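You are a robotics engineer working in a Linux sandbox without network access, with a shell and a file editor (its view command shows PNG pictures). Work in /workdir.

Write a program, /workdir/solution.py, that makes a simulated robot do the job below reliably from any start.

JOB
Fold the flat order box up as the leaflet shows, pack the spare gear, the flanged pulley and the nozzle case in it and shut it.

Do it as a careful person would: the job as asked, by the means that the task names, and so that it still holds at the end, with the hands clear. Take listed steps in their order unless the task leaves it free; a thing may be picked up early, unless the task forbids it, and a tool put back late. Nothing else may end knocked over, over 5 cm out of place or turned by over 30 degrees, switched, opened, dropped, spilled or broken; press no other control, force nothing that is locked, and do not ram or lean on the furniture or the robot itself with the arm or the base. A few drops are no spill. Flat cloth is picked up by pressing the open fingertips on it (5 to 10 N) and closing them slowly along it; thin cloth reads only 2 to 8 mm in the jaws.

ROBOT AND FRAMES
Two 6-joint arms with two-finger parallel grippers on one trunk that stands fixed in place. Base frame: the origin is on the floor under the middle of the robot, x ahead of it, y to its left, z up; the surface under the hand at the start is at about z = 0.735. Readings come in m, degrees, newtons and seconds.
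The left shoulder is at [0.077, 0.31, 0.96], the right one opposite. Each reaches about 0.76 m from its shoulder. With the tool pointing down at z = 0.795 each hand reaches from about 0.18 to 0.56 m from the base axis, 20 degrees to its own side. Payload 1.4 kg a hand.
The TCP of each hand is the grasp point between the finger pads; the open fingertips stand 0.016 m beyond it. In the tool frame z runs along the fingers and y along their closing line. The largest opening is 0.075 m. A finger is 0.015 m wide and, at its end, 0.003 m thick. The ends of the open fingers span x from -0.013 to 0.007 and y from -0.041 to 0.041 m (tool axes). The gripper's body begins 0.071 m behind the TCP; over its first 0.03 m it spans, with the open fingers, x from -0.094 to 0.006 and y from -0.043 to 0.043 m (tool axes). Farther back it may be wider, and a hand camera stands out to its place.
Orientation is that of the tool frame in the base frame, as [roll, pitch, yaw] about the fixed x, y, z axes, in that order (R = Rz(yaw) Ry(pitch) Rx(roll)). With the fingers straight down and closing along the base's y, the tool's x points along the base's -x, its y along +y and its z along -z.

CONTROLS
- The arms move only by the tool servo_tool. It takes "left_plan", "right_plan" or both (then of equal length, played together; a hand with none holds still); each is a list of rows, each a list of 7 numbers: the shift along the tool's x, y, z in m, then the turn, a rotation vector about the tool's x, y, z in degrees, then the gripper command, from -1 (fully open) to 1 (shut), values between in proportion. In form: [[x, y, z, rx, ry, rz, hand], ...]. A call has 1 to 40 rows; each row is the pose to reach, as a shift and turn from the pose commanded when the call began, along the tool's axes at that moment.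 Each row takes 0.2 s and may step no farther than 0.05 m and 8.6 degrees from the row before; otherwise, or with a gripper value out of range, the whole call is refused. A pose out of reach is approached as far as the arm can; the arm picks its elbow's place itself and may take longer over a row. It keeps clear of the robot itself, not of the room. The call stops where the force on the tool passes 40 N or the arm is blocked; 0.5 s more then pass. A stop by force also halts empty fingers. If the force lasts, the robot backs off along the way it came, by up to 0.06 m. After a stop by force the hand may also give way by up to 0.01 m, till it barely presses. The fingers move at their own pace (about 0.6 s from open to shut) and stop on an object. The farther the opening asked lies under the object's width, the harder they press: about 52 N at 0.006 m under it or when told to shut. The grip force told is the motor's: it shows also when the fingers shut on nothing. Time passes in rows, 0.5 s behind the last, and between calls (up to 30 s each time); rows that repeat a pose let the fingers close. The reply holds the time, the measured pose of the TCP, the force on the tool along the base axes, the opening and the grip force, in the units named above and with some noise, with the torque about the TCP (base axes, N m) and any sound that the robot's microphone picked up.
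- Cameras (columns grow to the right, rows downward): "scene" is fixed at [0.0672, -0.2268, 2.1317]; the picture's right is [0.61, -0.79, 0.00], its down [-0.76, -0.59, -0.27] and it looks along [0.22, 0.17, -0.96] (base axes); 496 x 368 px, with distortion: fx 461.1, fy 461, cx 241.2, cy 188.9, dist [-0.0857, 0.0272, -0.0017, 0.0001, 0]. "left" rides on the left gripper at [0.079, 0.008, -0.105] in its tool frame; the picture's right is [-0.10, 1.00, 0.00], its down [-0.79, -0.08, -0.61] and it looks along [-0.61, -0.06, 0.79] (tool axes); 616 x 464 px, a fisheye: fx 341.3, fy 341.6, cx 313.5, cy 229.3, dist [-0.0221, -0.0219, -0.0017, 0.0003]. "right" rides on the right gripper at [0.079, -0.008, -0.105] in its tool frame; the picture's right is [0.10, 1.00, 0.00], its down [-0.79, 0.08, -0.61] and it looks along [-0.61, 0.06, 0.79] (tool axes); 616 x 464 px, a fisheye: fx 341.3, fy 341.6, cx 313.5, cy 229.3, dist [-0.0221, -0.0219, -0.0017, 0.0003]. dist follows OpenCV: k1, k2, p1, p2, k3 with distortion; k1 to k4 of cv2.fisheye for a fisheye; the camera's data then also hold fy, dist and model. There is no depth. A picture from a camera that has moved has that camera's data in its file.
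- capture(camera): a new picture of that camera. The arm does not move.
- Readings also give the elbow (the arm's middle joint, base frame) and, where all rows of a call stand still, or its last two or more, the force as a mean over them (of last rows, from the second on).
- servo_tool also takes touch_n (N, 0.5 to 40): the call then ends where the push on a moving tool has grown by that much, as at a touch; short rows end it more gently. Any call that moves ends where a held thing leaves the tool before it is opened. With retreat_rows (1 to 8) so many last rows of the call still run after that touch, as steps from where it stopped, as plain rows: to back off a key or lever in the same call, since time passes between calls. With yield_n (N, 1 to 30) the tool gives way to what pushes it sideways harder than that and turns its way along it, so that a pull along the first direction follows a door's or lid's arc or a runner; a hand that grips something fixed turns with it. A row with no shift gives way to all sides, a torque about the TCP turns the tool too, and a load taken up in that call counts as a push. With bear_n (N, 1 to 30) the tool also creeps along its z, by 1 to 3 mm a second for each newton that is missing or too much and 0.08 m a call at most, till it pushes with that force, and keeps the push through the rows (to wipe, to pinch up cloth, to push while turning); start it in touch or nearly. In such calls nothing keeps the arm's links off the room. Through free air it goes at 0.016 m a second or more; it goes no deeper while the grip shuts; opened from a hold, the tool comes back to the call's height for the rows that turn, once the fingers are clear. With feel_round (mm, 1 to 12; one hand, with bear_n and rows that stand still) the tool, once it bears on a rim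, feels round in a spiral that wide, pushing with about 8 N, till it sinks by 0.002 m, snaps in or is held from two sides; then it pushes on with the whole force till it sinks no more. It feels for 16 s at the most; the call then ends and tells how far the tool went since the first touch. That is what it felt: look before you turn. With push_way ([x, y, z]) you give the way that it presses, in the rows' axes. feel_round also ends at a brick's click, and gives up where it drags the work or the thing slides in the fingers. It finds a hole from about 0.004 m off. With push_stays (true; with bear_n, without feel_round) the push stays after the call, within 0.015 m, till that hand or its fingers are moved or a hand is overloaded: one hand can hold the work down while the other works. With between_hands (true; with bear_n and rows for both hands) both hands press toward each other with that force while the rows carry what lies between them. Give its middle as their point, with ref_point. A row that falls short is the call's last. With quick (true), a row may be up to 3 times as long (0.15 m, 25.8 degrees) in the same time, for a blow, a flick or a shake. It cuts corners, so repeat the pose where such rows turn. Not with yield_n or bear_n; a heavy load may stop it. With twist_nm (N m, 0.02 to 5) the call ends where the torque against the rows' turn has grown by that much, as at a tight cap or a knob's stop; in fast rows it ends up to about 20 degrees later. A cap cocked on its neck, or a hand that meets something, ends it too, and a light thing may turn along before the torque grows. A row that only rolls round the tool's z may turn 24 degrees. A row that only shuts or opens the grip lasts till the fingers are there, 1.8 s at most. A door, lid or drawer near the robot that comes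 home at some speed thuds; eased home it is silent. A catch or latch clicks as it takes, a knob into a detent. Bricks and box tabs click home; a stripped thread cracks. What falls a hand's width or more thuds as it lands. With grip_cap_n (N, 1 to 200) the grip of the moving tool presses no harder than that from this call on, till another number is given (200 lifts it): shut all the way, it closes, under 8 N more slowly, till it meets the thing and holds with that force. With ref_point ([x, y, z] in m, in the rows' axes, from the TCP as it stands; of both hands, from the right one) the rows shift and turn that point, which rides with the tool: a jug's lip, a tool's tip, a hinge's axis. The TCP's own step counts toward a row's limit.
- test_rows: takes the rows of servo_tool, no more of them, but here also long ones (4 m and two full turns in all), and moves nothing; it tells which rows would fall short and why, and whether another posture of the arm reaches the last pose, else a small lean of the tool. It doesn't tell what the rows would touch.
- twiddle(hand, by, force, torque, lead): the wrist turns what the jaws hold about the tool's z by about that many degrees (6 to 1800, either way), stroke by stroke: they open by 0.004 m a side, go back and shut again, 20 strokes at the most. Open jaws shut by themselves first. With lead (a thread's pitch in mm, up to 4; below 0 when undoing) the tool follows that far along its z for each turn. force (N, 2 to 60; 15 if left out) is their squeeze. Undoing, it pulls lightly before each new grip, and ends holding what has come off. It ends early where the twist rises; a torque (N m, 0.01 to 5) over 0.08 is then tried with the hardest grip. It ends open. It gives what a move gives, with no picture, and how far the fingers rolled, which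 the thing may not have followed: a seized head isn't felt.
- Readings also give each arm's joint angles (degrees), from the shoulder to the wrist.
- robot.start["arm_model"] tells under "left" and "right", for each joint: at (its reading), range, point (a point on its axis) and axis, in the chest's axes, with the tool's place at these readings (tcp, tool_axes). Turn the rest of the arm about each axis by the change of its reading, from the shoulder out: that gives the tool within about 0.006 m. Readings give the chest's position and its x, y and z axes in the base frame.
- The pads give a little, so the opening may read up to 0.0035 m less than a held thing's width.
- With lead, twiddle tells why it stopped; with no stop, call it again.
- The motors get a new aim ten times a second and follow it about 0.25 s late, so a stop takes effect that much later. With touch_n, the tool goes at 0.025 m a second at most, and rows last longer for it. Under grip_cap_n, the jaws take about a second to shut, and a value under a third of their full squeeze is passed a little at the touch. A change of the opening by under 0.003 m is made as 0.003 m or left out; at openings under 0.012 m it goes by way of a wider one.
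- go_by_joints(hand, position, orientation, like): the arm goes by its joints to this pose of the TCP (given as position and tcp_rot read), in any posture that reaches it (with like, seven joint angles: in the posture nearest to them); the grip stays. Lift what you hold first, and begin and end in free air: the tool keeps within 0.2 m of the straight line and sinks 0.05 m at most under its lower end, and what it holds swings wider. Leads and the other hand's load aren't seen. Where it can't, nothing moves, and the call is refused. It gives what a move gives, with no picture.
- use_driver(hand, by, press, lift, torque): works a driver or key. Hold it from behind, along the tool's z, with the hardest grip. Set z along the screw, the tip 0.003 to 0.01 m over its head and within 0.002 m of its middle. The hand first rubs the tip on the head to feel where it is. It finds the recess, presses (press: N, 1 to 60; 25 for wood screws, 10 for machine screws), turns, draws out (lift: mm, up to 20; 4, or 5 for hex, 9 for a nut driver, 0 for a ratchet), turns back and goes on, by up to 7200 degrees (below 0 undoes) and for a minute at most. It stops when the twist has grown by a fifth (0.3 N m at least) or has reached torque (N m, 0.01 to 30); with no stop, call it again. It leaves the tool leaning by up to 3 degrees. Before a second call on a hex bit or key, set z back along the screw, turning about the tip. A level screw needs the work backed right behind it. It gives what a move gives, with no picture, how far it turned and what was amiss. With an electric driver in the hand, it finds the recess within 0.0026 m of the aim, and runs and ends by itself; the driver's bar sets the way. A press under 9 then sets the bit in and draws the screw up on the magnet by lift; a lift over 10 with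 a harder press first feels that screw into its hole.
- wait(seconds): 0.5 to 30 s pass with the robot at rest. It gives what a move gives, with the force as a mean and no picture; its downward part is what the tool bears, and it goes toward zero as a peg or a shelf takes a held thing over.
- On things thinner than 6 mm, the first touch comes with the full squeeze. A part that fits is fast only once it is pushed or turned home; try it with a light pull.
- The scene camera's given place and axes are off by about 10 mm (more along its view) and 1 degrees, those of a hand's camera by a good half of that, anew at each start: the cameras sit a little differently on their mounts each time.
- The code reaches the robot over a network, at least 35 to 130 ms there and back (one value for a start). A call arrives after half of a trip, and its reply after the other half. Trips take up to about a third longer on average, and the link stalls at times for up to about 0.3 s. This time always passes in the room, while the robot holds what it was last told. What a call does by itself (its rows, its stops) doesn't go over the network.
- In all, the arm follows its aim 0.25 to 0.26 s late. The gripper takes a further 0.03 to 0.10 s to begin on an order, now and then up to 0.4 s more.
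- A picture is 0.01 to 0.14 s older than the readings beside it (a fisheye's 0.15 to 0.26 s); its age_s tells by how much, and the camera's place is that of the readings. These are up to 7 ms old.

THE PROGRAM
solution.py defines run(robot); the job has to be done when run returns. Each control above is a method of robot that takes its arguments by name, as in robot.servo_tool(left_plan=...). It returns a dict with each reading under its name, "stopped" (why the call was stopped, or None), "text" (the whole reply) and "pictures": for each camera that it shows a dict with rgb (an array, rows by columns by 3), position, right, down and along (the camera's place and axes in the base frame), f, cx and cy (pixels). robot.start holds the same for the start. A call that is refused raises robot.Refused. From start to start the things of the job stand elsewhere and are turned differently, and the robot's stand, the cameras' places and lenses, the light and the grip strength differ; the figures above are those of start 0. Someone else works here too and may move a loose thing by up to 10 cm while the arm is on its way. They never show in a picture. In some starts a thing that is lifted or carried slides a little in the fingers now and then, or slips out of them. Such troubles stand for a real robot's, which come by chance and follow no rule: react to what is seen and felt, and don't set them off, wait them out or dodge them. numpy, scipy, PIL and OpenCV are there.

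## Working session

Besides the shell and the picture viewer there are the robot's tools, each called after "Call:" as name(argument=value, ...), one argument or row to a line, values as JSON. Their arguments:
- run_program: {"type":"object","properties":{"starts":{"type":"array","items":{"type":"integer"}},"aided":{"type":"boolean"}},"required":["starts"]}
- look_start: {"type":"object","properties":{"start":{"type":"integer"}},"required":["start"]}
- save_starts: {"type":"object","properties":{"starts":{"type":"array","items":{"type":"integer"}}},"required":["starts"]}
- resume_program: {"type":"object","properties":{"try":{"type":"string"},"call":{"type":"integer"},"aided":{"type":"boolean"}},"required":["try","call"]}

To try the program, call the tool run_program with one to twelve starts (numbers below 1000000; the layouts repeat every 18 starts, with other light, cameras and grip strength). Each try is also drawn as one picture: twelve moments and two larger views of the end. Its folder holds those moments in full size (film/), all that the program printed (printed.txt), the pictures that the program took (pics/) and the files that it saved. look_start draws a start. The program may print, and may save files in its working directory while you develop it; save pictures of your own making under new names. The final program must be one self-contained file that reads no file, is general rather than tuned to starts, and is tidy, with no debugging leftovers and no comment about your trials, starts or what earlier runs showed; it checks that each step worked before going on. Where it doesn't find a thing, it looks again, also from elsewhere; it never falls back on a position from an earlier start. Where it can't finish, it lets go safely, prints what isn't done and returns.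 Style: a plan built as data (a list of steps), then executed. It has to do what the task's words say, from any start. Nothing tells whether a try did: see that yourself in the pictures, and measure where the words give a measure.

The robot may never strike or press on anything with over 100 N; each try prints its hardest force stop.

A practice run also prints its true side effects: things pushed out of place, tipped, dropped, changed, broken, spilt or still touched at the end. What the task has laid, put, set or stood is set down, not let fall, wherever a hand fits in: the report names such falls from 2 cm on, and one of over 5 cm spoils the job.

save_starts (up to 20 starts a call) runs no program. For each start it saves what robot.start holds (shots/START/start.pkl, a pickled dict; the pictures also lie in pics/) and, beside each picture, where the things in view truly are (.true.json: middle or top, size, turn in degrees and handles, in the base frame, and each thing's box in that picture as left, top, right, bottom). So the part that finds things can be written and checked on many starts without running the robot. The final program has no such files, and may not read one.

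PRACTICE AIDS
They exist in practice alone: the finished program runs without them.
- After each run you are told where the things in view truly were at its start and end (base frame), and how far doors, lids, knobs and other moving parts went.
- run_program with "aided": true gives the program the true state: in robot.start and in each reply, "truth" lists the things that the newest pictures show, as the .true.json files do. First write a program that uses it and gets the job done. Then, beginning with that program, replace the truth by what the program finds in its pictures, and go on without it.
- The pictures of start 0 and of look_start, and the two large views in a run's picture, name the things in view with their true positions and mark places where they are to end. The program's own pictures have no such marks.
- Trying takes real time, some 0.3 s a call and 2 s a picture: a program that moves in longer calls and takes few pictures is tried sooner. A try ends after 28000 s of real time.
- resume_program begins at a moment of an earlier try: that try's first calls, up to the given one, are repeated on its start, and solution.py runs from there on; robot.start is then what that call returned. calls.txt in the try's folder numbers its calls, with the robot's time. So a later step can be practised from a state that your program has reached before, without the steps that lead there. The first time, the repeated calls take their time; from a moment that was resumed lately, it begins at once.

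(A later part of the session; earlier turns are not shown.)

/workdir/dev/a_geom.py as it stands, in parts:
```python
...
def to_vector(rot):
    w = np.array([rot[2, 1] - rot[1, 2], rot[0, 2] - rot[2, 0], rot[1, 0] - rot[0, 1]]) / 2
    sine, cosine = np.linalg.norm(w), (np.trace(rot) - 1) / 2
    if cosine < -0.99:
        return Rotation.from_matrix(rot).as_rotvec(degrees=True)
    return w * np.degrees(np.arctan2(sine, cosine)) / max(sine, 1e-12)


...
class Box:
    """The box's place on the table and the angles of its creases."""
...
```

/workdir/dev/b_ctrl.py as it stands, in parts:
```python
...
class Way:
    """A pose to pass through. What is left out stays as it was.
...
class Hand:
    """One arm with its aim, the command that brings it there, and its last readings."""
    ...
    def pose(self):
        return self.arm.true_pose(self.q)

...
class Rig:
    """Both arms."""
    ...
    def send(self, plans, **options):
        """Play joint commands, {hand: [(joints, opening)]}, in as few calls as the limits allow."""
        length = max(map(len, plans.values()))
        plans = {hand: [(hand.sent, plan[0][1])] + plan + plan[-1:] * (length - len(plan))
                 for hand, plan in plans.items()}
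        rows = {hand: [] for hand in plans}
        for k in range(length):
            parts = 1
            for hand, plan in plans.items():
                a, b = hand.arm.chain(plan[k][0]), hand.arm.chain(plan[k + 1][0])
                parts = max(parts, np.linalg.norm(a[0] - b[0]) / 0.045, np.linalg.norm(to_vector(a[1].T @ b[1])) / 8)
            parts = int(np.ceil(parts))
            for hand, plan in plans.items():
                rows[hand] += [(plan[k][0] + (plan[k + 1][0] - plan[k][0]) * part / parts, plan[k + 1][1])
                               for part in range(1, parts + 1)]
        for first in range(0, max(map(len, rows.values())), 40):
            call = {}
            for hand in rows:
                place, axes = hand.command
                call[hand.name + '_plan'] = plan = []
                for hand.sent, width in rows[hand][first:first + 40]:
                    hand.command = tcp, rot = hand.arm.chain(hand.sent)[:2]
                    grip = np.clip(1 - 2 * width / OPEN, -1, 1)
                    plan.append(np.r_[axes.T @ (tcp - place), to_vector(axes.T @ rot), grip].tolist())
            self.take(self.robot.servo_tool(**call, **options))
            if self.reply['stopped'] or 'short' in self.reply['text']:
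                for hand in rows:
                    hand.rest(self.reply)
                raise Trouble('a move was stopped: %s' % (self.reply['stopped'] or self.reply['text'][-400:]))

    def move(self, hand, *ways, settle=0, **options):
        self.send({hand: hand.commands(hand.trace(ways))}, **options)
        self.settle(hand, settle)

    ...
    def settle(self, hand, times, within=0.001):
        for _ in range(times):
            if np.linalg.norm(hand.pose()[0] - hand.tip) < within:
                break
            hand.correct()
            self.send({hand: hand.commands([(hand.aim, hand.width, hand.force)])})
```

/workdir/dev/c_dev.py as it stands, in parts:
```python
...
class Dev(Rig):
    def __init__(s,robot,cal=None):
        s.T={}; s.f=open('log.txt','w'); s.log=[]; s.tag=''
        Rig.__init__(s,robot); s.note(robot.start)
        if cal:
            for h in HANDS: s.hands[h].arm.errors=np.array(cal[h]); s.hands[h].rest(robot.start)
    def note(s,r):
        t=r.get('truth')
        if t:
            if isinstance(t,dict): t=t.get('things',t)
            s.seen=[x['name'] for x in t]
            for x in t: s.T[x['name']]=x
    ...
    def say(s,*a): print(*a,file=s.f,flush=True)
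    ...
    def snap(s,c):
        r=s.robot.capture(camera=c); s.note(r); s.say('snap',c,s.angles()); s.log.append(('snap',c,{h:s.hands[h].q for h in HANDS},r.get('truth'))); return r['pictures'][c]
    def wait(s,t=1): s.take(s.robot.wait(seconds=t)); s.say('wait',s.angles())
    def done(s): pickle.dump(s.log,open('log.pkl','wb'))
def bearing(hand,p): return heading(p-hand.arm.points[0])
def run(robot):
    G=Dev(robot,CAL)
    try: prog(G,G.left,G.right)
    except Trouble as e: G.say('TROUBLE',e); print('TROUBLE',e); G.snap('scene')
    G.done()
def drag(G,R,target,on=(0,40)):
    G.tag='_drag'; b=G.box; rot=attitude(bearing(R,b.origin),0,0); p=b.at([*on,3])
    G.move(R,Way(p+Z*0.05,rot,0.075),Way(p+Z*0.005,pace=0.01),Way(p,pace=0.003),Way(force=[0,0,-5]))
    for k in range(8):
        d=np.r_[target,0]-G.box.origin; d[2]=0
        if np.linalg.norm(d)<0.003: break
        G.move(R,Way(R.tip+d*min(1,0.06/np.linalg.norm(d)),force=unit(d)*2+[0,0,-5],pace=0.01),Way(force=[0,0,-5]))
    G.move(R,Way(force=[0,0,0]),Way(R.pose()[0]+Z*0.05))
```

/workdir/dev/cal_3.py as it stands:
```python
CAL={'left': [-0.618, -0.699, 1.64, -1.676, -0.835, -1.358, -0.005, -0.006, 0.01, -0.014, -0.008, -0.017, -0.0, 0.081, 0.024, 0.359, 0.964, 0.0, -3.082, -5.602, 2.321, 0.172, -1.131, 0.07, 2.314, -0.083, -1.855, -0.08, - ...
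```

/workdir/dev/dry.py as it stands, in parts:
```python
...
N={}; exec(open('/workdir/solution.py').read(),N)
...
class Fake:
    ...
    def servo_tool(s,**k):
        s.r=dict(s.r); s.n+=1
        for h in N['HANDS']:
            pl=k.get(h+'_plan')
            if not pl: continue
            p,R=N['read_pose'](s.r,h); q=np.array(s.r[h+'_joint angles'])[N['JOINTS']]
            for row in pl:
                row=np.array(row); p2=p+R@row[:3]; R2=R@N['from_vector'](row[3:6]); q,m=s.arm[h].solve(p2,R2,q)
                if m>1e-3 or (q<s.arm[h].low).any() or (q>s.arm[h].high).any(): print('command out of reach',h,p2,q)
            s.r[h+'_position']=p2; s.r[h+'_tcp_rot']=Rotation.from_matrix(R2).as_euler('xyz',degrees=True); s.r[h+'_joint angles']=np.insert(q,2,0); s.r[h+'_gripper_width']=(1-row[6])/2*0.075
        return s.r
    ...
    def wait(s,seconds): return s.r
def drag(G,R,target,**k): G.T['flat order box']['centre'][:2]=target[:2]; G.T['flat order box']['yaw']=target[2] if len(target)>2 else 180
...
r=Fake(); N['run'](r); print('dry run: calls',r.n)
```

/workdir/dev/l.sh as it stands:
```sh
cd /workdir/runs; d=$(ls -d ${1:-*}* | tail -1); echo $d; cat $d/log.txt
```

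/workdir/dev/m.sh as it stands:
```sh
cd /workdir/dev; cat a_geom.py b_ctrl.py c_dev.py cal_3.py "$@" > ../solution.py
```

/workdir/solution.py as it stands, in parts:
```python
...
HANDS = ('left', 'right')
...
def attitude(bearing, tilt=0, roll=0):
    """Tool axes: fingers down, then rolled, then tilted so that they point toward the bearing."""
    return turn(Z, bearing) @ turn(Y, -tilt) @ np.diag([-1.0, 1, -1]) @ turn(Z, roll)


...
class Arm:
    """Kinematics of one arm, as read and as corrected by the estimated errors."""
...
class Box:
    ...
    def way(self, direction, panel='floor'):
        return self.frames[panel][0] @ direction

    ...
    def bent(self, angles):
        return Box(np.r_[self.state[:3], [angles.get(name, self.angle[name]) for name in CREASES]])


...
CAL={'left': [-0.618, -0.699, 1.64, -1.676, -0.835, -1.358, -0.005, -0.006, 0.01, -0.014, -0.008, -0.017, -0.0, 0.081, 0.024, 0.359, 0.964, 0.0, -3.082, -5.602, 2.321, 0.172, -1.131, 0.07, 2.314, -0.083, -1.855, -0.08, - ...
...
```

```bash
cd /workdir/dev; python3 - <<'E'
s=open('c_dev.py').read()
s=s.replace("""    def done(s):""","""    def mark(s,name):
        st={h:({k:v for k,v in H.__dict__.items() if k!='arm'},H.arm.__dict__) for h,H in s.hands.items()}
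        pickle.dump((st,s.T,s.seen,s.robot.n,getattr(s,'keep',{})),open('ck_%s.pkl'%name,'wb')); s.say('MARK',name,'call',s.robot.n)
    def done(s):""")
s=s.replace("""        Rig.__init__(s,robot); s.note(robot.start)
""","""        if RESUME:
            st,s.T,s.seen,n,s.keep=pickle.loads(RESUME); s.robot=robot; robot.n=n; s.reply=robot.start; s.hands={}
            for h in HANDS:
                H=s.hands[h]=Hand.__new__(Hand); H.__dict__.update(st[h][0]); H.arm=Arm.__new__(Arm); H.arm.__dict__.update(st[h][1])
            s.left,s.right=s.hands['left'],s.hands['right']; return
        Rig.__init__(s,robot); s.note(robot.start); s.keep={}
""")
s=s.replace("def run(robot):\n    G=Dev(robot,CAL)","""RESUME=None
class Count:
    def __init__(s,r): s.r=r; s.n=0; s.start=r.start; s.Refused=r.Refused
    def __getattr__(s,k):
        def f(**a): s.n+=1; return getattr(s.r,k)(**a)
        return f
def run(robot):
    G=Dev(Count(robot),CAL)""")
s=s.replace("print('TROUBLE',e); ","")
open('c_dev.py','w').write(s)
s=open('b_ctrl.py').read()
s=s.replace("""self.reply['stopped'] or self.reply['text'][-400:]))""","""self.reply['stopped'] or 'it fell short'))""")
open('b_ctrl.py','w').write(s)
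E
cat > r.sh <<'E'
# r.sh RUN MARK files... : build solution.py resuming from a checkpoint
cd /workdir/dev; run=$1; mk=$2; shift; shift; sh m.sh "$@"
python3 - <<P
import glob,pickle
f=glob.glob('/workdir/runs/%03d_*/ck_$mk.pkl'%int('$run'))[0]; b=open(f,'rb').read()
open('/workdir/solution.py','a').write('\nRESUME=%r\n'%b); print(f.split('/')[-2],'call',pickle.loads(b)[3])
P
E
cat > p7.py <<'E'
def prog(G,L,R):
    drag(G,R,[0.395,-0.17])
    b=G.box; G.tag='_R'; y=0
    rot=attitude(b.yaw-180,26,-90); s=np.sign(rot[:,1]@b.way(X)); w=0.075
    off=-s*rot[:,1]*w/2
    G.move(R,Way(b.at([150,y,60])+off,rot,w))
    G.tag='_L'; p=b.at([-75,-50,7]); rl=attitude(bearing(L,p),28)
    G.move(L,Way([0.42,0.1,0.92],rl),Way(p+Z*0.04,rl,0.04),Way(p+Z*0.008,pace=0.008))
    G.move(L,Way(p,pace=0.003),Way(force=[0,0,-9]))
    G.tag='R'; b=G.box
    def at(a,gap=0): return b.bent({'right side':a}).at([139.4,y,0],'right side')+rot[:,2]*(0.028-0.014*min(a,60)/60)+off+b.way(X)*gap
    G.move(R,Way(at(0,0.004)-rot[:,2]*0.04,pace=0.01),Way(at(0,0.004),pace=0.01))
    G.move(R,*[Way(at(a),force=b.bent({'right side':a}).way([-1.5*(a<40),0,3],'right side'),pace=0.004) for a in (0,15,30,45,60)])
    G.move(R,Way(force=[0,0,0]),Way(at(30,0.012)),Way(b.at([140,y,70]),width=0)); G.wait(1); G.mark('a')
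    y=30
    def at(a,gap=0): return b.bent({'right side':a}).at([139.4,y,0],'right side')+rot[:,2]*0.012+b.way(X)*(0.006+gap) if a<95 else b.bent({'right side':a}).at([130,y,-4-gap*1e3],'right side')
    now=25; G.move(R,Way(b.at([155,y,50])),Way(at(now,0.004)))
    for top in (90,120,150,175):
        G.tag='up%d'%top
        if top>100: rot=attitude(b.yaw-180,10,-90)
        G.move(R,*[Way(at(a),rot,force=b.bent({'right side':a}).way([0,0,3.5],'right side'),pace=0.004) for a in list(range(now+15,top,15))+[top]])
        G.settle(R,2,0.002)
        G.tag='rel'; back=int(top*0.45)
        G.move(R,Way(force=[0,0,0]),*[Way(at(a,0.004),pace=0.006) for a in range(top,back-1,-10)]); G.wait(2); now=back
    G.wait(20); G.snap('right'); G.snap('scene'); G.mark('b')
E
sh m.sh p7.py; python3 dry.py
```

```text
dry run: calls 22
```

Call:
run_program(
  starts=[3],
  aided=true,
)

```text
start 3: the program ran to its end; ended at 39 s after 16 calls; force stops 0; side effects: order box is still touched; picture: runs/020_start3/film.png
truly, at the start (base frame, m): flat order box middle [0.489, -0.182, 0.736], turned 177.0 degrees; spare gear middle [0.403, 0.12, 0.754], turned -78.0 degrees; flat order box inside top [0.489, -0.184, 0.738], turned 177.0 degrees; flanged pulley middle [0.484, 0.138, 0.754], turned -78.0 degrees; nozzle case middle [0.565, 0.156, 0.754], turned -74.0 degrees; flat order box right side middle [0.373, -0.176, 0.736], turned to 0.0 degrees (shut 90.0, open 0.0); flat order box right front ear middle [0.379, -0.074, 0.736], turned to -0.0 degrees (shut 90.0, open 0.0); flat order box right back ear middle [0.368, -0.276, 0.736], turned to 0.0 degrees (shut 90.0, open 0.0); flat order box front wall middle [0.494, -0.082, 0.736], turned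 to -0.0 degrees (shut 90.0, open 0.0); flat order box wall top middle [0.496, -0.054, 0.736], turned to -0.0 degrees (shut 90.0, open 0.0); flat order box inner wall middle [0.497, -0.028, 0.736], turned to 0.0 degrees (shut 90.0, open 0.0); flat order box back wall middle [0.483, -0.283, 0.736], turned to -0.0 degrees (shut 90.0, open 0.0); flat order box right lid wing middle [0.373, -0.376, 0.736], turned to 0.0 degrees (shut 90.0, open 0.0); flat order box lid middle [0.478, -0.378, 0.736], turned to 0.0 degrees (shut 90.0, open 0.0); flat order box left side middle [0.604, -0.189, 0.736], turned to 0.0 degrees (shut 90.0, open 0.0); flat order box left front ear middle [0.61, -0.087, 0.736], turned to -0.0 degrees (shut 90.0, open 0.0)
truly, at the end (base frame, m): flat order box middle [0.398, -0.172, 0.737], turned -177.0 degrees; spare gear middle [0.403, 0.12, 0.754], turned -78.0 degrees; flat order box inside top [0.398, -0.173, 0.738], turned -177.0 degrees; flanged pulley middle [0.484, 0.138, 0.754], turned -78.0 degrees; nozzle case middle [0.565, 0.156, 0.754], turned -74.0 degrees; flat order box left front ear middle [0.509, -0.064, 0.737], turned to 0.1 degrees (shut 90.0, open 0.0); flat order box left side middle [0.514, -0.166, 0.737], turned to 1.4 degrees (shut 90.0, open 0.0); flat order box right side middle [0.283, -0.177, 0.737], turned to 0.9 degrees (shut 90.0, open 0.0); flat order box front wall middle [0.393, -0.071, 0.737], turned to 0.8 degrees (shut 90.0, open 0.0); flat order box wall top middle [0.392, -0.044, 0.737], turned to 0.0 degrees (shut 90.0, open 0.0); flat order box inner wall middle [0.391, -0.017, 0.738], turned to 0.0 degrees (shut 90.0, open 0.0); flat order box right back ear middle [0.288, -0.277, 0.737], turned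 to 0.1 degrees (shut 90.0, open 0.0); flat order box right front ear middle [0.278, -0.075, 0.737], turned to 0.1 degrees (shut 90.0, open 0.0); flat order box left back ear middle [0.518, -0.266, 0.737], turned to 0.2 degrees (shut 90.0, open 0.0); flat order box back wall middle [0.403, -0.272, 0.737], turned to -0.0 degrees (shut 90.0, open 0.0); flat order box right lid wing middle [0.303, -0.376, 0.737], turned to 0.0 degrees (shut 90.0, open 0.0)
truly, parts that move: flat order box right side turns from 90 (shut) to 0 (open) degrees: 0 at the start, 0 to 12.9 on the way, 0.9 at the end; flat order box right front ear turns from 90 (shut) to 0 (open) degrees: -0 at the start, -0 to 0.1 on the way, 0.1 at the end; flat order box right back ear turns from 90 (shut) to 0 (open) degrees: 0 at the start, 0 to 0.1 on the way, 0.1 at the end; flat order box front wall turns from 90 (shut) to 0 (open) degrees: -0 at the start, -0 to 1.2 on the way, 0.8 at the end; flat order box wall top turns from 90 (shut) to 0 (open) degrees: -0 at the start, -0 to -0 on the way, 0 at the end; flat order box inner wall turns from 90 (shut) to 0 (open) degrees: 0 at the start, 0 to 0 on the way, 0 at the end; flat order box back wall turns from 90 (shut) to 0 (open) degrees: -0 at the start, -0 to 2.8 on the way, -0 at the end; flat order box right lid wing turns from 90 (shut) to 0 (open) degrees: 0 at the start, 0 to 0.1 on the way, 0 at the end
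```

```bash
sh /workdir/dev/l.sh | cut -c1-200
```

```text
020_start3
R r 98,1,-9 e -1,-1,0 F -0.3,-0.1,-0.4 w75  @395,-169,736 181 t0
R r 87,-2,43 e -6,-4,4 F -3.4,-0.0,0.9 w75 rs=13 fw=1 bw=3 ls=10 @399,-172,752 183 t10
R r 143,-9,72 e 0,1,-2 F 1.2,-0.3,3.2 w0 ls=1 @398,-172,737 183 t0
wait ls=1
MARK a call 14
R r 152,10,58 e 0,0,0 F 0.0,0.0,0.0 w0 ls=1
   !! ["right hand out of reach, approached as far as the arm can: row 2 (row 2: the arm would meet the robot's body; short by 0.015 m and 0.0 degrees)"]
TROUBLE a move was stopped: it fell short
snap scene ls=1
```

```bash
cd /workdir/dev; cat > p7.py <<'E'
def prog(G,L,R):
    drag(G,R,[0.395,-0.18])
    b=G.box; G.tag='_R'; y=5
    rot=attitude(b.yaw-180,26,-90); s=np.sign(rot[:,1]@b.way(X)); w=0.075
    off=-s*rot[:,1]*w/2
    G.move(R,Way(b.at([150,y,60])+off,rot,w))
    G.tag='_L'; p=b.at([-50,-35,7]); rl=attitude(bearing(L,p),27)
    G.move(L,Way([0.42,0.1,0.92],rl),Way(p+Z*0.04,rl,0.06),Way(p+Z*0.008,pace=0.008))
    G.move(L,Way(p,pace=0.003),Way(force=[0,0,-10]))
    G.tag='R'; b=G.box
    def at(a,gap=0): return b.bent({'right side':a}).at([139.4,y,0],'right side')+rot[:,2]*(0.028-0.008*min(a,60)/60)+off+b.way(X)*gap
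    G.move(R,Way(at(0,0.004)-rot[:,2]*0.04,pace=0.01),Way(at(0,0.004),pace=0.01))
    G.move(R,*[Way(at(a),force=b.bent({'right side':a}).way([-1.5*(a<40),0,2.5],'right side'),pace=0.004) for a in (0,15,30,45,60,70)])
    G.move(R,Way(force=[0,0,0]),Way(at(30,0.012)),Way(b.at([125,y,70]),attitude(b.yaw-180,15,-90),width=0)); G.wait(1); G.mark('a')
    y=45; rot=R.rot; b=G.box
    def at(a,gap=0): return b.bent({'right side':a}).at([139.4,y,0],'right side')+rot[:,2]*0.012+b.way(X)*(0.006+gap) if a<95 else b.bent({'right side':a}).at([130,y,-4-gap*1e3],'right side')
    now=25; G.move(R,Way(b.at([145,y,50])),Way(at(now,0.004)))
    for top in (90,120,150,175):
        G.tag='up%d'%top
        if top>100: rot=attitude(b.yaw-180,0,-90)
        G.move(R,*[Way(at(a),rot,force=b.bent({'right side':a}).way([0,0,3.5],'right side'),pace=0.004) for a in list(range(now+15,top,15))+[top]])
        G.settle(R,2,0.002)
        G.tag='rel'; back=int(top*0.45)
        G.move(R,Way(force=[0,0,0]),*[Way(at(a,0.004),pace=0.006) for a in range(top,back-1,-10)]); G.wait(2); now=back
    G.wait(20); G.snap('right'); G.snap('scene'); G.mark('b')
E
sh m.sh p7.py; python3 dry.py
```

```text
dry run: calls 23
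```

Call:
run_program(
  starts=[3],
  aided=true,
)

```text
start 3: the program ran to its end; ended at 53 s after 22 calls; force stops 0; side effects: order box is still touched; order box right side is still touched; picture: runs/021_start3/film.png
truly, at the start (base frame, m): flat order box middle [0.489, -0.182, 0.736], turned 177.0 degrees; spare gear middle [0.403, 0.12, 0.754], turned -78.0 degrees; flat order box inside top [0.489, -0.184, 0.738], turned 177.0 degrees; flanged pulley middle [0.484, 0.138, 0.754], turned -78.0 degrees; nozzle case middle [0.565, 0.156, 0.754], turned -74.0 degrees; flat order box right side middle [0.373, -0.176, 0.736], turned to 0.0 degrees (shut 90.0, open 0.0); flat order box right front ear middle [0.379, -0.074, 0.736], turned to -0.0 degrees (shut 90.0, open 0.0); flat order box right back ear middle [0.368, -0.276, 0.736], turned to 0.0 degrees (shut 90.0, open 0.0); flat order box front wall middle [0.494, -0.082, 0.736], turned to -0.0 degrees (shut 90.0, open 0.0); flat order box wall top middle [0.496, -0.054, 0.736], turned to -0.0 degrees (shut 90.0, open 0.0); flat order box inner wall middle [0.497, -0.028, 0.736], turned to 0.0 degrees (shut 90.0, open 0.0); flat order box back wall middle [0.483, -0.283, 0.736], turned to -0.0 degrees (shut 90.0, open 0.0); flat order box right lid wing middle [0.373, -0.376, 0.736], turned to 0.0 degrees (shut 90.0, open 0.0); flat order box lid middle [0.478, -0.378, 0.736], turned to 0.0 degrees (shut 90.0, open 0.0); flat order box left side middle [0.604, -0.189, 0.736], turned to 0.0 degrees (shut 90.0, open 0.0); flat order box left front ear middle [0.61, -0.087, 0.736], turned to -0.0 degrees (shut 90.0, open 0.0)
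truly, at the end (base frame, m): flat order box middle [0.409, -0.181, 0.736], turned -175.0 degrees; spare gear middle [0.403, 0.12, 0.754], turned -78.0 degrees; flat order box inside top [0.41, -0.183, 0.738], turned -175.0 degrees; flanged pulley middle [0.484, 0.138, 0.754], turned -78.0 degrees; nozzle case middle [0.565, 0.156, 0.754], turned -74.0 degrees; flat order box right side middle [0.3, -0.191, 0.753], turned to 41.8 degrees (shut 90.0, open 0.0); flat order box front wall middle [0.4, -0.081, 0.737], turned to 0.2 degrees (shut 90.0, open 0.0); flat order box right back ear middle [0.31, -0.291, 0.752], turned to 0.1 degrees (shut 90.0, open 0.0); flat order box left side middle [0.525, -0.17, 0.737], turned to 0.6 degrees (shut 90.0, open 0.0); flat order box left front ear middle [0.515, -0.068, 0.737], turned to 0.0 degrees (shut 90.0, open 0.0); flat order box wall top middle [0.397, -0.053, 0.737], turned to 0.0 degrees (shut 90.0, open 0.0); flat order box inner wall middle [0.395, -0.027, 0.737], turned to 0.0 degrees (shut 90.0, open 0.0); flat order box right front ear middle [0.291, -0.089, 0.753], turned to -0.0 degrees (shut 90.0, open 0.0); flat order box back wall middle [0.419, -0.281, 0.736], turned to 0.0 degrees (shut 90.0, open 0.0); flat order box left back ear middle [0.534, -0.27, 0.737], turned to 0.1 degrees (shut 90.0, open 0.0); flat order box right lid wing middle [0.324, -0.389, 0.737], turned to 0.1 degrees (shut 90.0, open 0.0)
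truly, parts that move: flat order box right side turns from 90 (shut) to 0 (open) degrees: 0 at the start, 0 to 67.8 on the way, 41.8 at the end; flat order box right front ear turns from 90 (shut) to 0 (open) degrees: -0 at the start, -0 to -0 on the way, -0 at the end; flat order box right back ear turns from 90 (shut) to 0 (open) degrees: 0 at the start, 0 to 0.1 on the way, 0.1 at the end; flat order box front wall turns from 90 (shut) to 0 (open) degrees: -0 at the start, -0 to 0.2 on the way, 0.2 at the end; flat order box wall top turns from 90 (shut) to 0 (open) degrees: -0 at the start, -0 to -0 on the way, 0 at the end; flat order box inner wall turns from 90 (shut) to 0 (open) degrees: 0 at the start, 0 to 0 on the way, 0 at the end; flat order box back wall turns from 90 (shut) to 0 (open) degrees: -0 at the start, -0 to 0.2 on the way, 0 at the end; flat order box right lid wing turns from 90 (shut) to 0 (open) degrees: 0 at the start, 0 to 0.1 on the way, 0.1 at the end
```

```bash
sh /workdir/dev/l.sh | cut -c1-200
```

```text
021_start3
R r 98,5,-9 e -1,0,0 F -3.1,0.4,-5.8 w75  @397,-179,736 181 t0
R r 77,5,39 e -8,-2,5 F -3.2,0.2,1.6 w75 rs=52 @399,-180,737 182 t0
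R r 128,2,71 e 0,-1,-1 F 0.9,-0.4,2.6 w0 rs=23 @400,-180,736 182 t0
wait rs=23
MARK a call 14
R r 143,46,9 e -1,-1,0 F -0.6,0.1,-2.0 w0 rs=23
up90 r 120,45,34 e -13,-6,4 F -4.4,-0.4,0.1 w0 rs=55 @409,-181,736 185 t0
up90 r 117,44,36 e -10,-6,2 F -4.8,-1.3,1.9 w0 rs=59
up90 r 110,44,39 e -3,-6,-2 F -6.4,-1.5,-2.9 w0 rs=68
rel r 141,32,21 e 6,4,-2 F -1.0,0.4,-2.3 w0 rs=34
wait rs=34
up120 r 128,33,30 e 0,0,0 F 0.0,0.0,0.0 w0 rs=42
   !! ['right hand out of reach, approached as far as the arm can: row 5 (row 5: the arm would meet the other arm; short by 0.003 m and 0.0 degrees)']
TROUBLE a move was stopped: it fell short
snap scene rs=42
```

```bash
cd /workdir/dev; cat > p8.py <<'E'
def prog(G,L,R):
    G.tag='_'
    G.move(L,Way(force=[0,0,0]),Way(L.tip+Z*0.08),Way([0.35,0.2,0.92]))
    G.move(R,Way(R.tip+Z*0.03))
    drag(G,R,[0.50,-0.19],on=(0,0))
    def grasp(b,a,r=12):
        rot=attitude(b.yaw-180,90-a,-90); return dict(tip=b.bent({'right side':a}).at([91.5+r,0,1.5],'right side'),rot=rot)
    for a0,top,x in ((45,90,0.49),(60,110,0.43),(70,125,0.41),(80,140,0.39)):
        b=G.box; k=grasp(b,a0); G.tag='_'
        G.move(R,Way(k['tip']+Z*0.07-k['rot'][:,2]*0.03,k['rot'],0.03),Way(k['tip']-k['rot'][:,2]*0.045+Z*0.005),Way(k['tip']+Z*0.003,pace=0.008))
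        G.tag='pinch'; G.move(R,Way(width=0,rows=4),Way(rows=3))
        b2=Box(np.r_[x*1e3,-190,180,b.state[3:]]); G.tag='turn%d'%top
        G.move(R,Way(**grasp(b2,80),pace=0.01),*[Way(**grasp(b2,a),force=[0,0,-2]) for a in range(90,top+1,5)]); G.settle(R,1)
        G.say('rot',to_vector(R.rot@R.pose()[1].T)); G.snap('right')
        G.tag='_'; G.move(R,Way(**grasp(b2,top-35),force=[0,0,0]),Way(width=0.04,rows=3)); G.move(R,Way(R.tip-R.rot[:,2]*0.04+Z*0.03)); G.wait(2)
        G.mark('t%d'%top)
    G.wait(20); G.snap('right')
E
sh r.sh 21 a p8.py; python3 dry.py
```

```text
021_start3 call 14
command out of reach left [0.4 0.5 1. ] [-29.8  37.   40.7  91.7  84.4 -29.2]
command out of reach left [0.4 0.5 1.1] [-29.5  53.1   4.3  96.   84.5 -28.9]
command out of reach left [0.4 0.5 1.1] [-29.3  51.4   4.3  96.   84.5 -28.7]
command out of reach left [0.4 0.5 1.1] [-31.5  50.2   4.3  96.   83.8 -31. ]
command out of reach left [0.4 0.5 1.1] [-33.5  48.8   4.3  96.   83.5 -33.1]
command out of reach left [0.4 0.5 1.1] [-35.6  47.4   4.3  96.   83.1 -35.2]
command out of reach left [0.4 0.5 1.1] [-37.9  46.    4.3  96.   82.8 -37.4]
command out of reach left [0.4 0.6 1.1] [-40.1  44.6   4.3  96.   82.5 -39.7]
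command out of reach left [0.3 0.6 1.1] [-42.5  43.3   4.3  96.   82.2 -42.1]
command out of reach left [0.3 0.6 1.1] [-44.9  42.    4.3  96.   81.9 -44.5]
command out of reach left [0.3 0.6 1.1] [-47.4  40.8   4.3  96.   81.5 -47. ]
command out of reach left [0.3 0.6 1.2] [-49.9  39.7   4.3  96.   81.2 -49.5]
command out of reach left [0.3 0.6 1.2] [-52.5  38.7   4.3  96.   80.9 -52.1]
command out of reach left [0.3 0.6 1.2] [-55.2  37.6   4.3  96.   81.  -54.8]
command out of reach left [0.2 0.6 1.2] [-57.8  36.8   4.3  96.   80.8 -57.5]
command out of reach left [0.2 0.6 1.2] [-60.4  36.    4.3  96.   80.6 -60.1]
command out of reach left [0.2 0.6 1.2] [-63.   35.3   4.3  96.   80.3 -62.8]
command out of reach left [0.2 0.6 1.2] [-65.6  34.8   4.3  96.   80.1 -65.4]
command out of reach left [0.2 0.6 1.2] [-68.2  34.3   4.3  96.   79.9 -68. ]
command out of reach left [0.2 0.7 1.2] [-70.8  33.9   4.3  96.   79.7 -70.6]
command out of reach left [0.2 0.7 1.2] [-73.3  33.5   4.3  96.   79.5 -73.1]
command out of reach left [0.1 0.7 1.3] [-75.7  33.3   4.3  96.   79.3 -75.6]
command out of reach right [ 0.3 -0.1  0.8] [   2.6   61.2  100.    96.    16.2 -112.1]
command out of reach right [ 0.3 -0.1  0.8] [   4.1   66.9   95.7   96.    16.3 -126. ]
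command out of reach right [ 0.3 -0.1  0.8] [   2.5   60.1  100.    96.    17.2 -109.6]
dry run: calls 26
```

```bash
cd /workdir/dev; python3 - <<'E'
s=open('dry.py').read()
s=s.replace("s.n=0\n","""s.n=0; s.bad=0
        if N['RESUME']:
            st=pickle.loads(N['RESUME'])[0]; s.r.pop('truth'); s.start=s.r
            for h in st: p,R=st[h][0]['command']; s.r[h+'_position']=p; s.r[h+'_tcp_rot']=Rotation.from_matrix(R).as_euler('xyz',degrees=True); s.r[h+'_joint angles']=np.insert(st[h][0]['sent'],2,0)
""").replace("print('command out of reach',h,p2,q)","s.bad+=1; s.bad<4 and print('command out of reach',h,p2*1e3,q)")
s+="print(''.join(l for l in open('log.txt') if 'TROUBLE' in l),end='')\n"
open('dry.py','w').write(s)
E
python3 dry.py
```

```text
dry run: calls 26
```

Call:
resume_program(
  try="021_start3",
  call=14,
  aided=true,
)

```text
start 3: the program ran to its end; ended at 57 s after 8 calls; force stops 0; side effects: order box is still touched; picture: runs/022_start3/film.png
truly, at the start (base frame, m): flat order box middle [0.489, -0.182, 0.736], turned 177.0 degrees; spare gear middle [0.403, 0.12, 0.754], turned -78.0 degrees; flat order box inside top [0.489, -0.184, 0.738], turned 177.0 degrees; flanged pulley middle [0.484, 0.138, 0.754], turned -78.0 degrees; nozzle case middle [0.565, 0.156, 0.754], turned -74.0 degrees; flat order box right side middle [0.373, -0.176, 0.736], turned to 0.0 degrees (shut 90.0, open 0.0); flat order box right front ear middle [0.379, -0.074, 0.736], turned to -0.0 degrees (shut 90.0, open 0.0); flat order box right back ear middle [0.368, -0.276, 0.736], turned to 0.0 degrees (shut 90.0, open 0.0); flat order box front wall middle [0.494, -0.082, 0.736], turned to -0.0 degrees (shut 90.0,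 open 0.0); flat order box wall top middle [0.496, -0.054, 0.736], turned to -0.0 degrees (shut 90.0, open 0.0); flat order box inner wall middle [0.497, -0.028, 0.736], turned to 0.0 degrees (shut 90.0, open 0.0); flat order box back wall middle [0.483, -0.283, 0.736], turned to -0.0 degrees (shut 90.0, open 0.0); flat order box right lid wing middle [0.373, -0.376, 0.736], turned to 0.0 degrees (shut 90.0, open 0.0); flat order box lid middle [0.478, -0.378, 0.736], turned to 0.0 degrees (shut 90.0, open 0.0); flat order box left side middle [0.604, -0.189, 0.736], turned to 0.0 degrees (shut 90.0, open 0.0); flat order box left front ear middle [0.61, -0.087, 0.736], turned to -0.0 degrees (shut 90.0, open 0.0)
truly, at the end (base frame, m): flat order box middle [0.493, -0.189, 0.736], turned 177.0 degrees; spare gear middle [0.403, 0.12, 0.754], turned -78.0 degrees; flat order box inside top [0.493, -0.191, 0.738], turned 177.0 degrees; flanged pulley middle [0.484, 0.138, 0.754], turned -78.0 degrees; nozzle case middle [0.565, 0.156, 0.754], turned -74.0 degrees; flat order box left side middle [0.609, -0.194, 0.737], turned to 0.6 degrees (shut 90.0, open 0.0); flat order box back wall middle [0.488, -0.29, 0.736], turned to 0.0 degrees (shut 90.0, open 0.0); flat order box front wall middle [0.498, -0.088, 0.737], turned to 0.0 degrees (shut 90.0, open 0.0); flat order box left back ear middle [0.604, -0.295, 0.737], turned to 0.1 degrees (shut 90.0, open 0.0); flat order box left front ear middle [0.614, -0.092, 0.737], turned to 0.0 degrees (shut 90.0, open 0.0); flat order box wall top middle [0.499, -0.061, 0.737], turned to 0.0 degrees (shut 90.0, open 0.0); flat order box right side middle [0.38, -0.183, 0.746], turned to 22.4 degrees (shut 90.0, open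 0.0); flat order box inner wall middle [0.501, -0.034, 0.737], turned to 0.0 degrees (shut 90.0, open 0.0); flat order box right back ear middle [0.375, -0.284, 0.746], turned to 0.1 degrees (shut 90.0, open 0.0); flat order box right front ear middle [0.385, -0.081, 0.746], turned to -0.0 degrees (shut 90.0, open 0.0); flat order box lid middle [0.484, -0.385, 0.737], turned to -0.0 degrees (shut 90.0, open 0.0)
truly, parts that move: flat order box right side turns from 90 (shut) to 0 (open) degrees: 0 at the start, 0 to 52 on the way, 22.4 at the end; flat order box right front ear turns from 90 (shut) to 0 (open) degrees: -0 at the start, -0 to -0 on the way, -0 at the end; flat order box right back ear turns from 90 (shut) to 0 (open) degrees: 0 at the start, 0 to 0.1 on the way, 0.1 at the end; flat order box front wall turns from 90 (shut) to 0 (open) degrees: -0 at the start, -0 to 0.1 on the way, 0 at the end; flat order box wall top turns from 90 (shut) to 0 (open) degrees: -0 at the start, -0 to -0 on the way, 0 at the end; flat order box inner wall turns from 90 (shut) to 0 (open) degrees: 0 at the start, 0 to 0 on the way, 0 at the end; flat order box back wall turns from 90 (shut) to 0 (open) degrees: -0 at the start, -0 to 0.2 on the way, 0 at the end; flat order box right lid wing turns from 90 (shut) to 0 (open) degrees: 0 at the start, 0 to 0.1 on the way, 0.1 at the end
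```

```bash
sh /workdir/dev/l.sh | cut -c1-200
```

```text
022_start3
TROUBLE the right hand cannot reach [ 0.6 -0.2  0.7] [12. 83. 21. 75. 88. -3.]
snap scene rs=22 @493,-189,736 177 t0
```

```bash
cd /workdir/dev; sed -i 's/drag(G,R,\[0.50,-0.19\],on=(0,0))/drag(G,R,[0.49,-0.19],on=(70,0))/' p8.py; sed -i 's/force=unit(d)\*2+\[0,0,-5\],pace=0.01),Way(force=\[0,0,-5\]))/force=unit(d)*3+[0,0,-9],pace=0.01),Way(force=[0,0,-9]))/; s/if np.linalg.norm(d)<0.003: break/if np.linalg.norm(d)<0.006: break/' c_dev.py; sh r.sh 21 a p8.py
```

```text
021_start3 call 14
```

Call:
resume_program(
  try="021_start3",
  call=14,
  aided=true,
)

```text
start 3: the program ran to its end; ended at 145 s after 41 calls; force stops 0; side effects: none; picture: runs/023_start3/film.png
truly, at the start (base frame, m): flat order box middle [0.489, -0.182, 0.736], turned 177.0 degrees; spare gear middle [0.403, 0.12, 0.754], turned -78.0 degrees; flat order box inside top [0.489, -0.184, 0.738], turned 177.0 degrees; flanged pulley middle [0.484, 0.138, 0.754], turned -78.0 degrees; nozzle case middle [0.565, 0.156, 0.754], turned -74.0 degrees; flat order box right side middle [0.373, -0.176, 0.736], turned to 0.0 degrees (shut 90.0, open 0.0); flat order box right front ear middle [0.379, -0.074, 0.736], turned to -0.0 degrees (shut 90.0, open 0.0); flat order box right back ear middle [0.368, -0.276, 0.736], turned to 0.0 degrees (shut 90.0, open 0.0); flat order box front wall middle [0.494, -0.082, 0.736], turned to -0.0 degrees (shut 90.0, open 0.0); flat order box wall top middle [0.496, -0.054, 0.736], turned to -0.0 degrees (shut 90.0, open 0.0); flat order box inner wall middle [0.497, -0.028, 0.736], turned to 0.0 degrees (shut 90.0, open 0.0); flat order box back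 wall middle [0.483, -0.283, 0.736], turned to -0.0 degrees (shut 90.0, open 0.0); flat order box right lid wing middle [0.373, -0.376, 0.736], turned to 0.0 degrees (shut 90.0, open 0.0); flat order box lid middle [0.478, -0.378, 0.736], turned to 0.0 degrees (shut 90.0, open 0.0); flat order box left side middle [0.604, -0.189, 0.736], turned to 0.0 degrees (shut 90.0, open 0.0); flat order box left front ear middle [0.61, -0.087, 0.736], turned to -0.0 degrees (shut 90.0, open 0.0)
truly, at the end (base frame, m): flat order box middle [0.401, -0.174, 0.736], turned -171.0 degrees; flat order box inside top [0.402, -0.176, 0.738], turned -171.0 degrees; flanged pulley middle [0.484, 0.138, 0.754], turned -78.0 degrees; nozzle case middle [0.565, 0.156, 0.754], turned -74.0 degrees; flat order box right side middle [0.289, -0.192, 0.747], turned to 24.5 degrees (shut 90.0, open 0.0); flat order box right back ear middle [0.305, -0.291, 0.746], turned to 0.1 degrees (shut 90.0, open 0.0); flat order box right front ear middle [0.274, -0.09, 0.746], turned to -0.0 degrees (shut 90.0, open 0.0); flat order box front wall middle [0.386, -0.075, 0.736], turned to -0.0 degrees (shut 90.0, open 0.0); flat order box back wall middle [0.417, -0.274, 0.737], turned to 0.0 degrees (shut 90.0, open 0.0); flat order box wall top middle [0.382, -0.048, 0.737], turned to 0.0 degrees (shut 90.0, open 0.0); flat order box inner wall middle [0.378, -0.021, 0.737], turned to 0.0 degrees (shut 90.0, open 0.0); flat order box right lid wing middle [0.328, -0.387, 0.737], turned to 0.9 degrees (shut 90.0, open 0.0); flat order box left side middle [0.516, -0.157, 0.737], turned to 0.5 degrees (shut 90.0, open 0.0); flat order box lid middle [0.431, -0.368, 0.736], turned to -0.0 degrees (shut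 90.0, open 0.0); flat order box left back ear middle [0.531, -0.256, 0.737], turned to 0.2 degrees (shut 90.0, open 0.0); flat order box left front ear middle [0.5, -0.056, 0.737], turned to 0.3 degrees (shut 90.0, open 0.0)
truly, parts that move: flat order box right side turns from 90 (shut) to 0 (open) degrees: 0 at the start, 0 to 69.8 on the way, 24.5 at the end; flat order box right front ear turns from 90 (shut) to 0 (open) degrees: -0 at the start, -0 to -0 on the way, -0 at the end; flat order box right back ear turns from 90 (shut) to 0 (open) degrees: 0 at the start, 0 to 0.1 on the way, 0.1 at the end; flat order box front wall turns from 90 (shut) to 0 (open) degrees: -0 at the start, -0 to 0.4 on the way, -0 at the end; flat order box wall top turns from 90 (shut) to 0 (open) degrees: -0 at the start, -0 to -0 on the way, 0 at the end; flat order box inner wall turns from 90 (shut) to 0 (open) degrees: 0 at the start, 0 to 0 on the way, 0 at the end; flat order box back wall turns from 90 (shut) to 0 (open) degrees: -0 at the start, -0 to 2.3 on the way, 0 at the end; flat order box right lid wing turns from 90 (shut) to 0 (open) degrees: 0 at the start, 0 to 0.9 on the way, 0.9 at the end
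```

```bash
sh /workdir/dev/l.sh | cut -c1-200
```

```text
023_start3
pinch r 129,-1,24 e 11,5,-11 F -1.4,0.2,-4.5 w3 rs=32 @528,-198,736 175 t0
turn90 r 109,0,39 e 32,7,-26 F 0.4,0.3,-13.4 w3 rs=70 @540,-190,736 177 t0
turn90 r 113,0,36 e 28,7,-23 F 0.5,0.6,-21.3 w3 rs=65
rot [-0.6  5.8  1.1]
snap right rs=64
wait rs=24 @537,-191,737 179 t0
MARK t90 call 29
pinch r 99,-1,16 e 2,1,-1 F -1.5,0.3,-2.9 w0 rs=24 @540,-191,736 179 t0
turn110 r 120,1,12 e -4,0,0 F -0.6,-0.1,-0.2 w0 rs=17 @459,-179,736 185 t0
turn110 r 118,1,13 e -1,-1,0 F -0.5,0.1,-1.2 w0 rs=19
rot [ 0.2 -0.5 -0.1]
snap right rs=19
wait rs=25 @438,-175,737 188 t0
MARK t110 call 37
pinch r 98,0,16 e 0,1,0 F -1.5,0.5,-3.1 w0 rs=24 @441,-175,736 187 t0
turn125 r 108,1,10 e -1,1,1 F -1.0,-0.1,0.1 w0 rs=22 @431,-175,736 187 t0
turn125 r 105,1,10 e 2,1,1 F -0.7,-0.1,0.4 w0 rs=24 @431,-175,737 187 t0
rot [-0.4  0.6 -0.1]
snap right rs=24
wait rs=24 @412,-175,737 188 t0
MARK t125 call 45
pinch r 95,0,15 e -1,0,1 F -1.0,0.7,-3.9 w0 rs=24 @412,-175,736 188 t0
turn140 r 102,1,8 e 0,1,1 F -1.5,-0.1,0.0 w0 rs=24 @409,-174,736 188 t0
turn140 r 102,1,8 e 0,1,1 F -1.0,-0.1,-0.4 w0 rs=24
rot [-0.2 -0.  -0.1]
snap right rs=24
wait rs=24 @401,-174,736 189 t0
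MARK t140 call 53
wait rs=24
snap right rs=24
```

```bash
cd /workdir/dev; cat > p8.py <<'E'
def prog(G,L,R):
    G.tag='_'
    G.move(L,Way(force=[0,0,0]),Way(L.tip+Z*0.08),Way([0.35,0.2,0.92]))
    G.move(R,Way(R.tip+Z*0.03))
    drag(G,R,[0.49,-0.19],on=(70,0))
    def grasp(b,a,r=18):
        rot=attitude(b.yaw-180,90-a,-90); return dict(tip=b.bent({'right side':a}).at([91.5+r,0,1.5],'right side'),rot=rot)
    for top,x in ((90,0.47),(110,0.43),(125,0.41),(140,0.39)):
        b=G.box; a0=min(b.angle['right side']+20,85); k=grasp(b,a0); G.tag='_'; w=0.04 if a0<50 else 0.05
        G.move(R,Way(k['tip']+Z*0.05-k['rot'][:,2]*0.045,k['rot'],w),Way(k['tip']-k['rot'][:,2]*0.045),Way(k['tip']+Z*0.001,pace=0.008))
        G.tag='pinch'; G.move(R,Way(width=0,rows=4),Way(rows=3))
        b2=Box(np.r_[x*1e3,-190,180,b.state[3:]]); G.tag='turn%d'%top
        G.move(R,Way(**grasp(b2,80),pace=0.01),*[Way(**grasp(b2,a),force=[0,0,-2]) for a in range(90,top+1,5)]); G.settle(R,1)
        G.say('rot',to_vector(R.rot@R.pose()[1].T)); G.snap('right')
        G.tag='_'; G.move(R,Way(**grasp(b2,top-35),force=[0,0,0]),Way(width=0.04,rows=3)); G.move(R,Way(R.tip-R.rot[:,2]*0.04+Z*0.02)); G.wait(2)
        G.mark('t%d'%top)
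    G.wait(20); G.snap('right')
E
sh r.sh 21 a p8.py
```

```text
021_start3 call 14
```

Call:
resume_program(
  try="021_start3",
  call=14,
  aided=true,
)

```text
start 3: the program ran to its end; ended at 63 s after 9 calls; force stops 1, the hardest at 40 N; side effects: none; picture: runs/024_start3/film.png
truly, at the start (base frame, m): flat order box middle [0.489, -0.182, 0.736], turned 177.0 degrees; spare gear middle [0.403, 0.12, 0.754], turned -78.0 degrees; flat order box inside top [0.489, -0.184, 0.738], turned 177.0 degrees; flanged pulley middle [0.484, 0.138, 0.754], turned -78.0 degrees; nozzle case middle [0.565, 0.156, 0.754], turned -74.0 degrees; flat order box right side middle [0.373, -0.176, 0.736], turned to 0.0 degrees (shut 90.0, open 0.0); flat order box right front ear middle [0.379, -0.074, 0.736], turned to -0.0 degrees (shut 90.0, open 0.0); flat order box right back ear middle [0.368, -0.276, 0.736], turned to 0.0 degrees (shut 90.0, open 0.0); flat order box front wall middle [0.494, -0.082, 0.736], turned to -0.0 degrees (shut 90.0, open 0.0); flat order box wall top middle [0.496, -0.054, 0.736], turned to -0.0 degrees (shut 90.0, open 0.0); flat order box inner wall middle [0.497, -0.028, 0.736], turned to 0.0 degrees (shut 90.0, open 0.0); flat order box back wall middle [0.483, -0.283, 0.736], turned to -0.0 degrees (shut 90.0, open 0.0); flat order box right lid wing middle [0.373, -0.376, 0.736], turned to 0.0 degrees (shut 90.0, open 0.0); flat order box lid middle [0.478, -0.378, 0.736], turned to 0.0 degrees (shut 90.0, open 0.0); flat order box left side middle [0.604, -0.189, 0.736], turned to 0.0 degrees (shut 90.0, open 0.0); flat order box left front ear middle [0.61, -0.087, 0.736], turned to -0.0 degrees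 (shut 90.0, open 0.0)
truly, at the end (base frame, m): flat order box middle [0.491, -0.191, 0.737], turned 179.0 degrees; spare gear middle [0.403, 0.12, 0.754], turned -78.0 degrees; flat order box inside top [0.491, -0.193, 0.738], turned 179.0 degrees; flanged pulley middle [0.484, 0.138, 0.754], turned -78.0 degrees; nozzle case middle [0.565, 0.156, 0.754], turned -74.0 degrees; flat order box right side middle [0.377, -0.189, 0.746], turned to 22.6 degrees (shut 90.0, open 0.0); flat order box right front ear middle [0.379, -0.086, 0.746], turned to -0.0 degrees (shut 90.0, open 0.0); flat order box right back ear middle [0.375, -0.289, 0.746], turned to 0.1 degrees (shut 90.0, open 0.0); flat order box front wall middle [0.493, -0.09, 0.737], turned to 0.0 degrees (shut 90.0, open 0.0); flat order box back wall middle [0.489, -0.292, 0.737], turned to -0.0 degrees (shut 90.0, open 0.0); flat order box wall top middle [0.493, -0.063, 0.737], turned to 0.0 degrees (shut 90.0, open 0.0); flat order box inner wall middle [0.494, -0.036, 0.737], turned to 0.0 degrees (shut 90.0, open 0.0); flat order box right lid wing middle [0.382, -0.388, 0.737], turned to 0.1 degrees (shut 90.0, open 0.0); flat order box lid middle [0.487, -0.387, 0.737], turned to -0.0 degrees (shut 90.0, open 0.0); flat order box left side middle [0.606, -0.193, 0.737], turned to 0.5 degrees (shut 90.0, open 0.0); order board middle [0.479, 0.137, 0.74], turned -78.0 degrees
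truly, parts that move: flat order box right side turns from 90 (shut) to 0 (open) degrees: 0 at the start, 0 to 22.8 on the way, 22.6 at the end; flat order box right front ear turns from 90 (shut) to 0 (open) degrees: -0 at the start, -0 to -0 on the way, -0 at the end; flat order box right back ear turns from 90 (shut) to 0 (open) degrees: 0 at the start, 0 to 0.1 on the way, 0.1 at the end; flat order box front wall turns from 90 (shut) to 0 (open) degrees: -0 at the start, -0 to 0.1 on the way, 0 at the end; flat order box wall top turns from 90 (shut) to 0 (open) degrees: -0 at the start, -0 to -0 on the way, 0 at the end; flat order box inner wall turns from 90 (shut) to 0 (open) degrees: 0 at the start, 0 to 0 on the way, 0 at the end; flat order box back wall turns from 90 (shut) to 0 (open) degrees: -0 at the start, -0 to 0.1 on the way, -0 at the end; flat order box right lid wing turns from 90 (shut) to 0 (open) degrees: 0 at the start, 0 to 0.1 on the way, 0.1 at the end
```

```bash
sh /workdir/dev/l.sh | cut -c1-200
```

```text
024_start3
   !! ['stopped in row 23 (right hand): the force on the tool passed its limit at 40 N (the readings are from after the stop); the commanded pose is now the measured one']
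TROUBLE a move was stopped: stopped in row 23 (right hand): the force on the tool passed its limit at 40 N (the readings are from after the stop); the commanded pose is now the measured one
snap scene rs=23 @491,-191,737 179 t0
```

```bash
cd /workdir/dev; python3 - <<'E'
s=open('p8.py').read()
s=s.replace("r=18","r=23").replace("w=0.04 if a0<50 else 0.05","w=0.034 if a0<50 else 0.04; bk=b.way(X)*0.035 if a0<50 else -k['rot'][:,2]*0.04")
s=s.replace("Way(k['tip']+Z*0.05-k['rot'][:,2]*0.045,k['rot'],w),Way(k['tip']-k['rot'][:,2]*0.045),Way(k['tip']+Z*0.001,pace=0.008))","Way(k['tip']+Z*0.05+bk,k['rot'],w),Way(k['tip']+bk+Z*0.003,pace=0.008),settle=2); G.move(R,Way(k['tip']+Z*0.002,pace=0.006))")
open('p8.py','w').write(s)
E
sh r.sh 21 a p8.py
```

```text
021_start3 call 14
```

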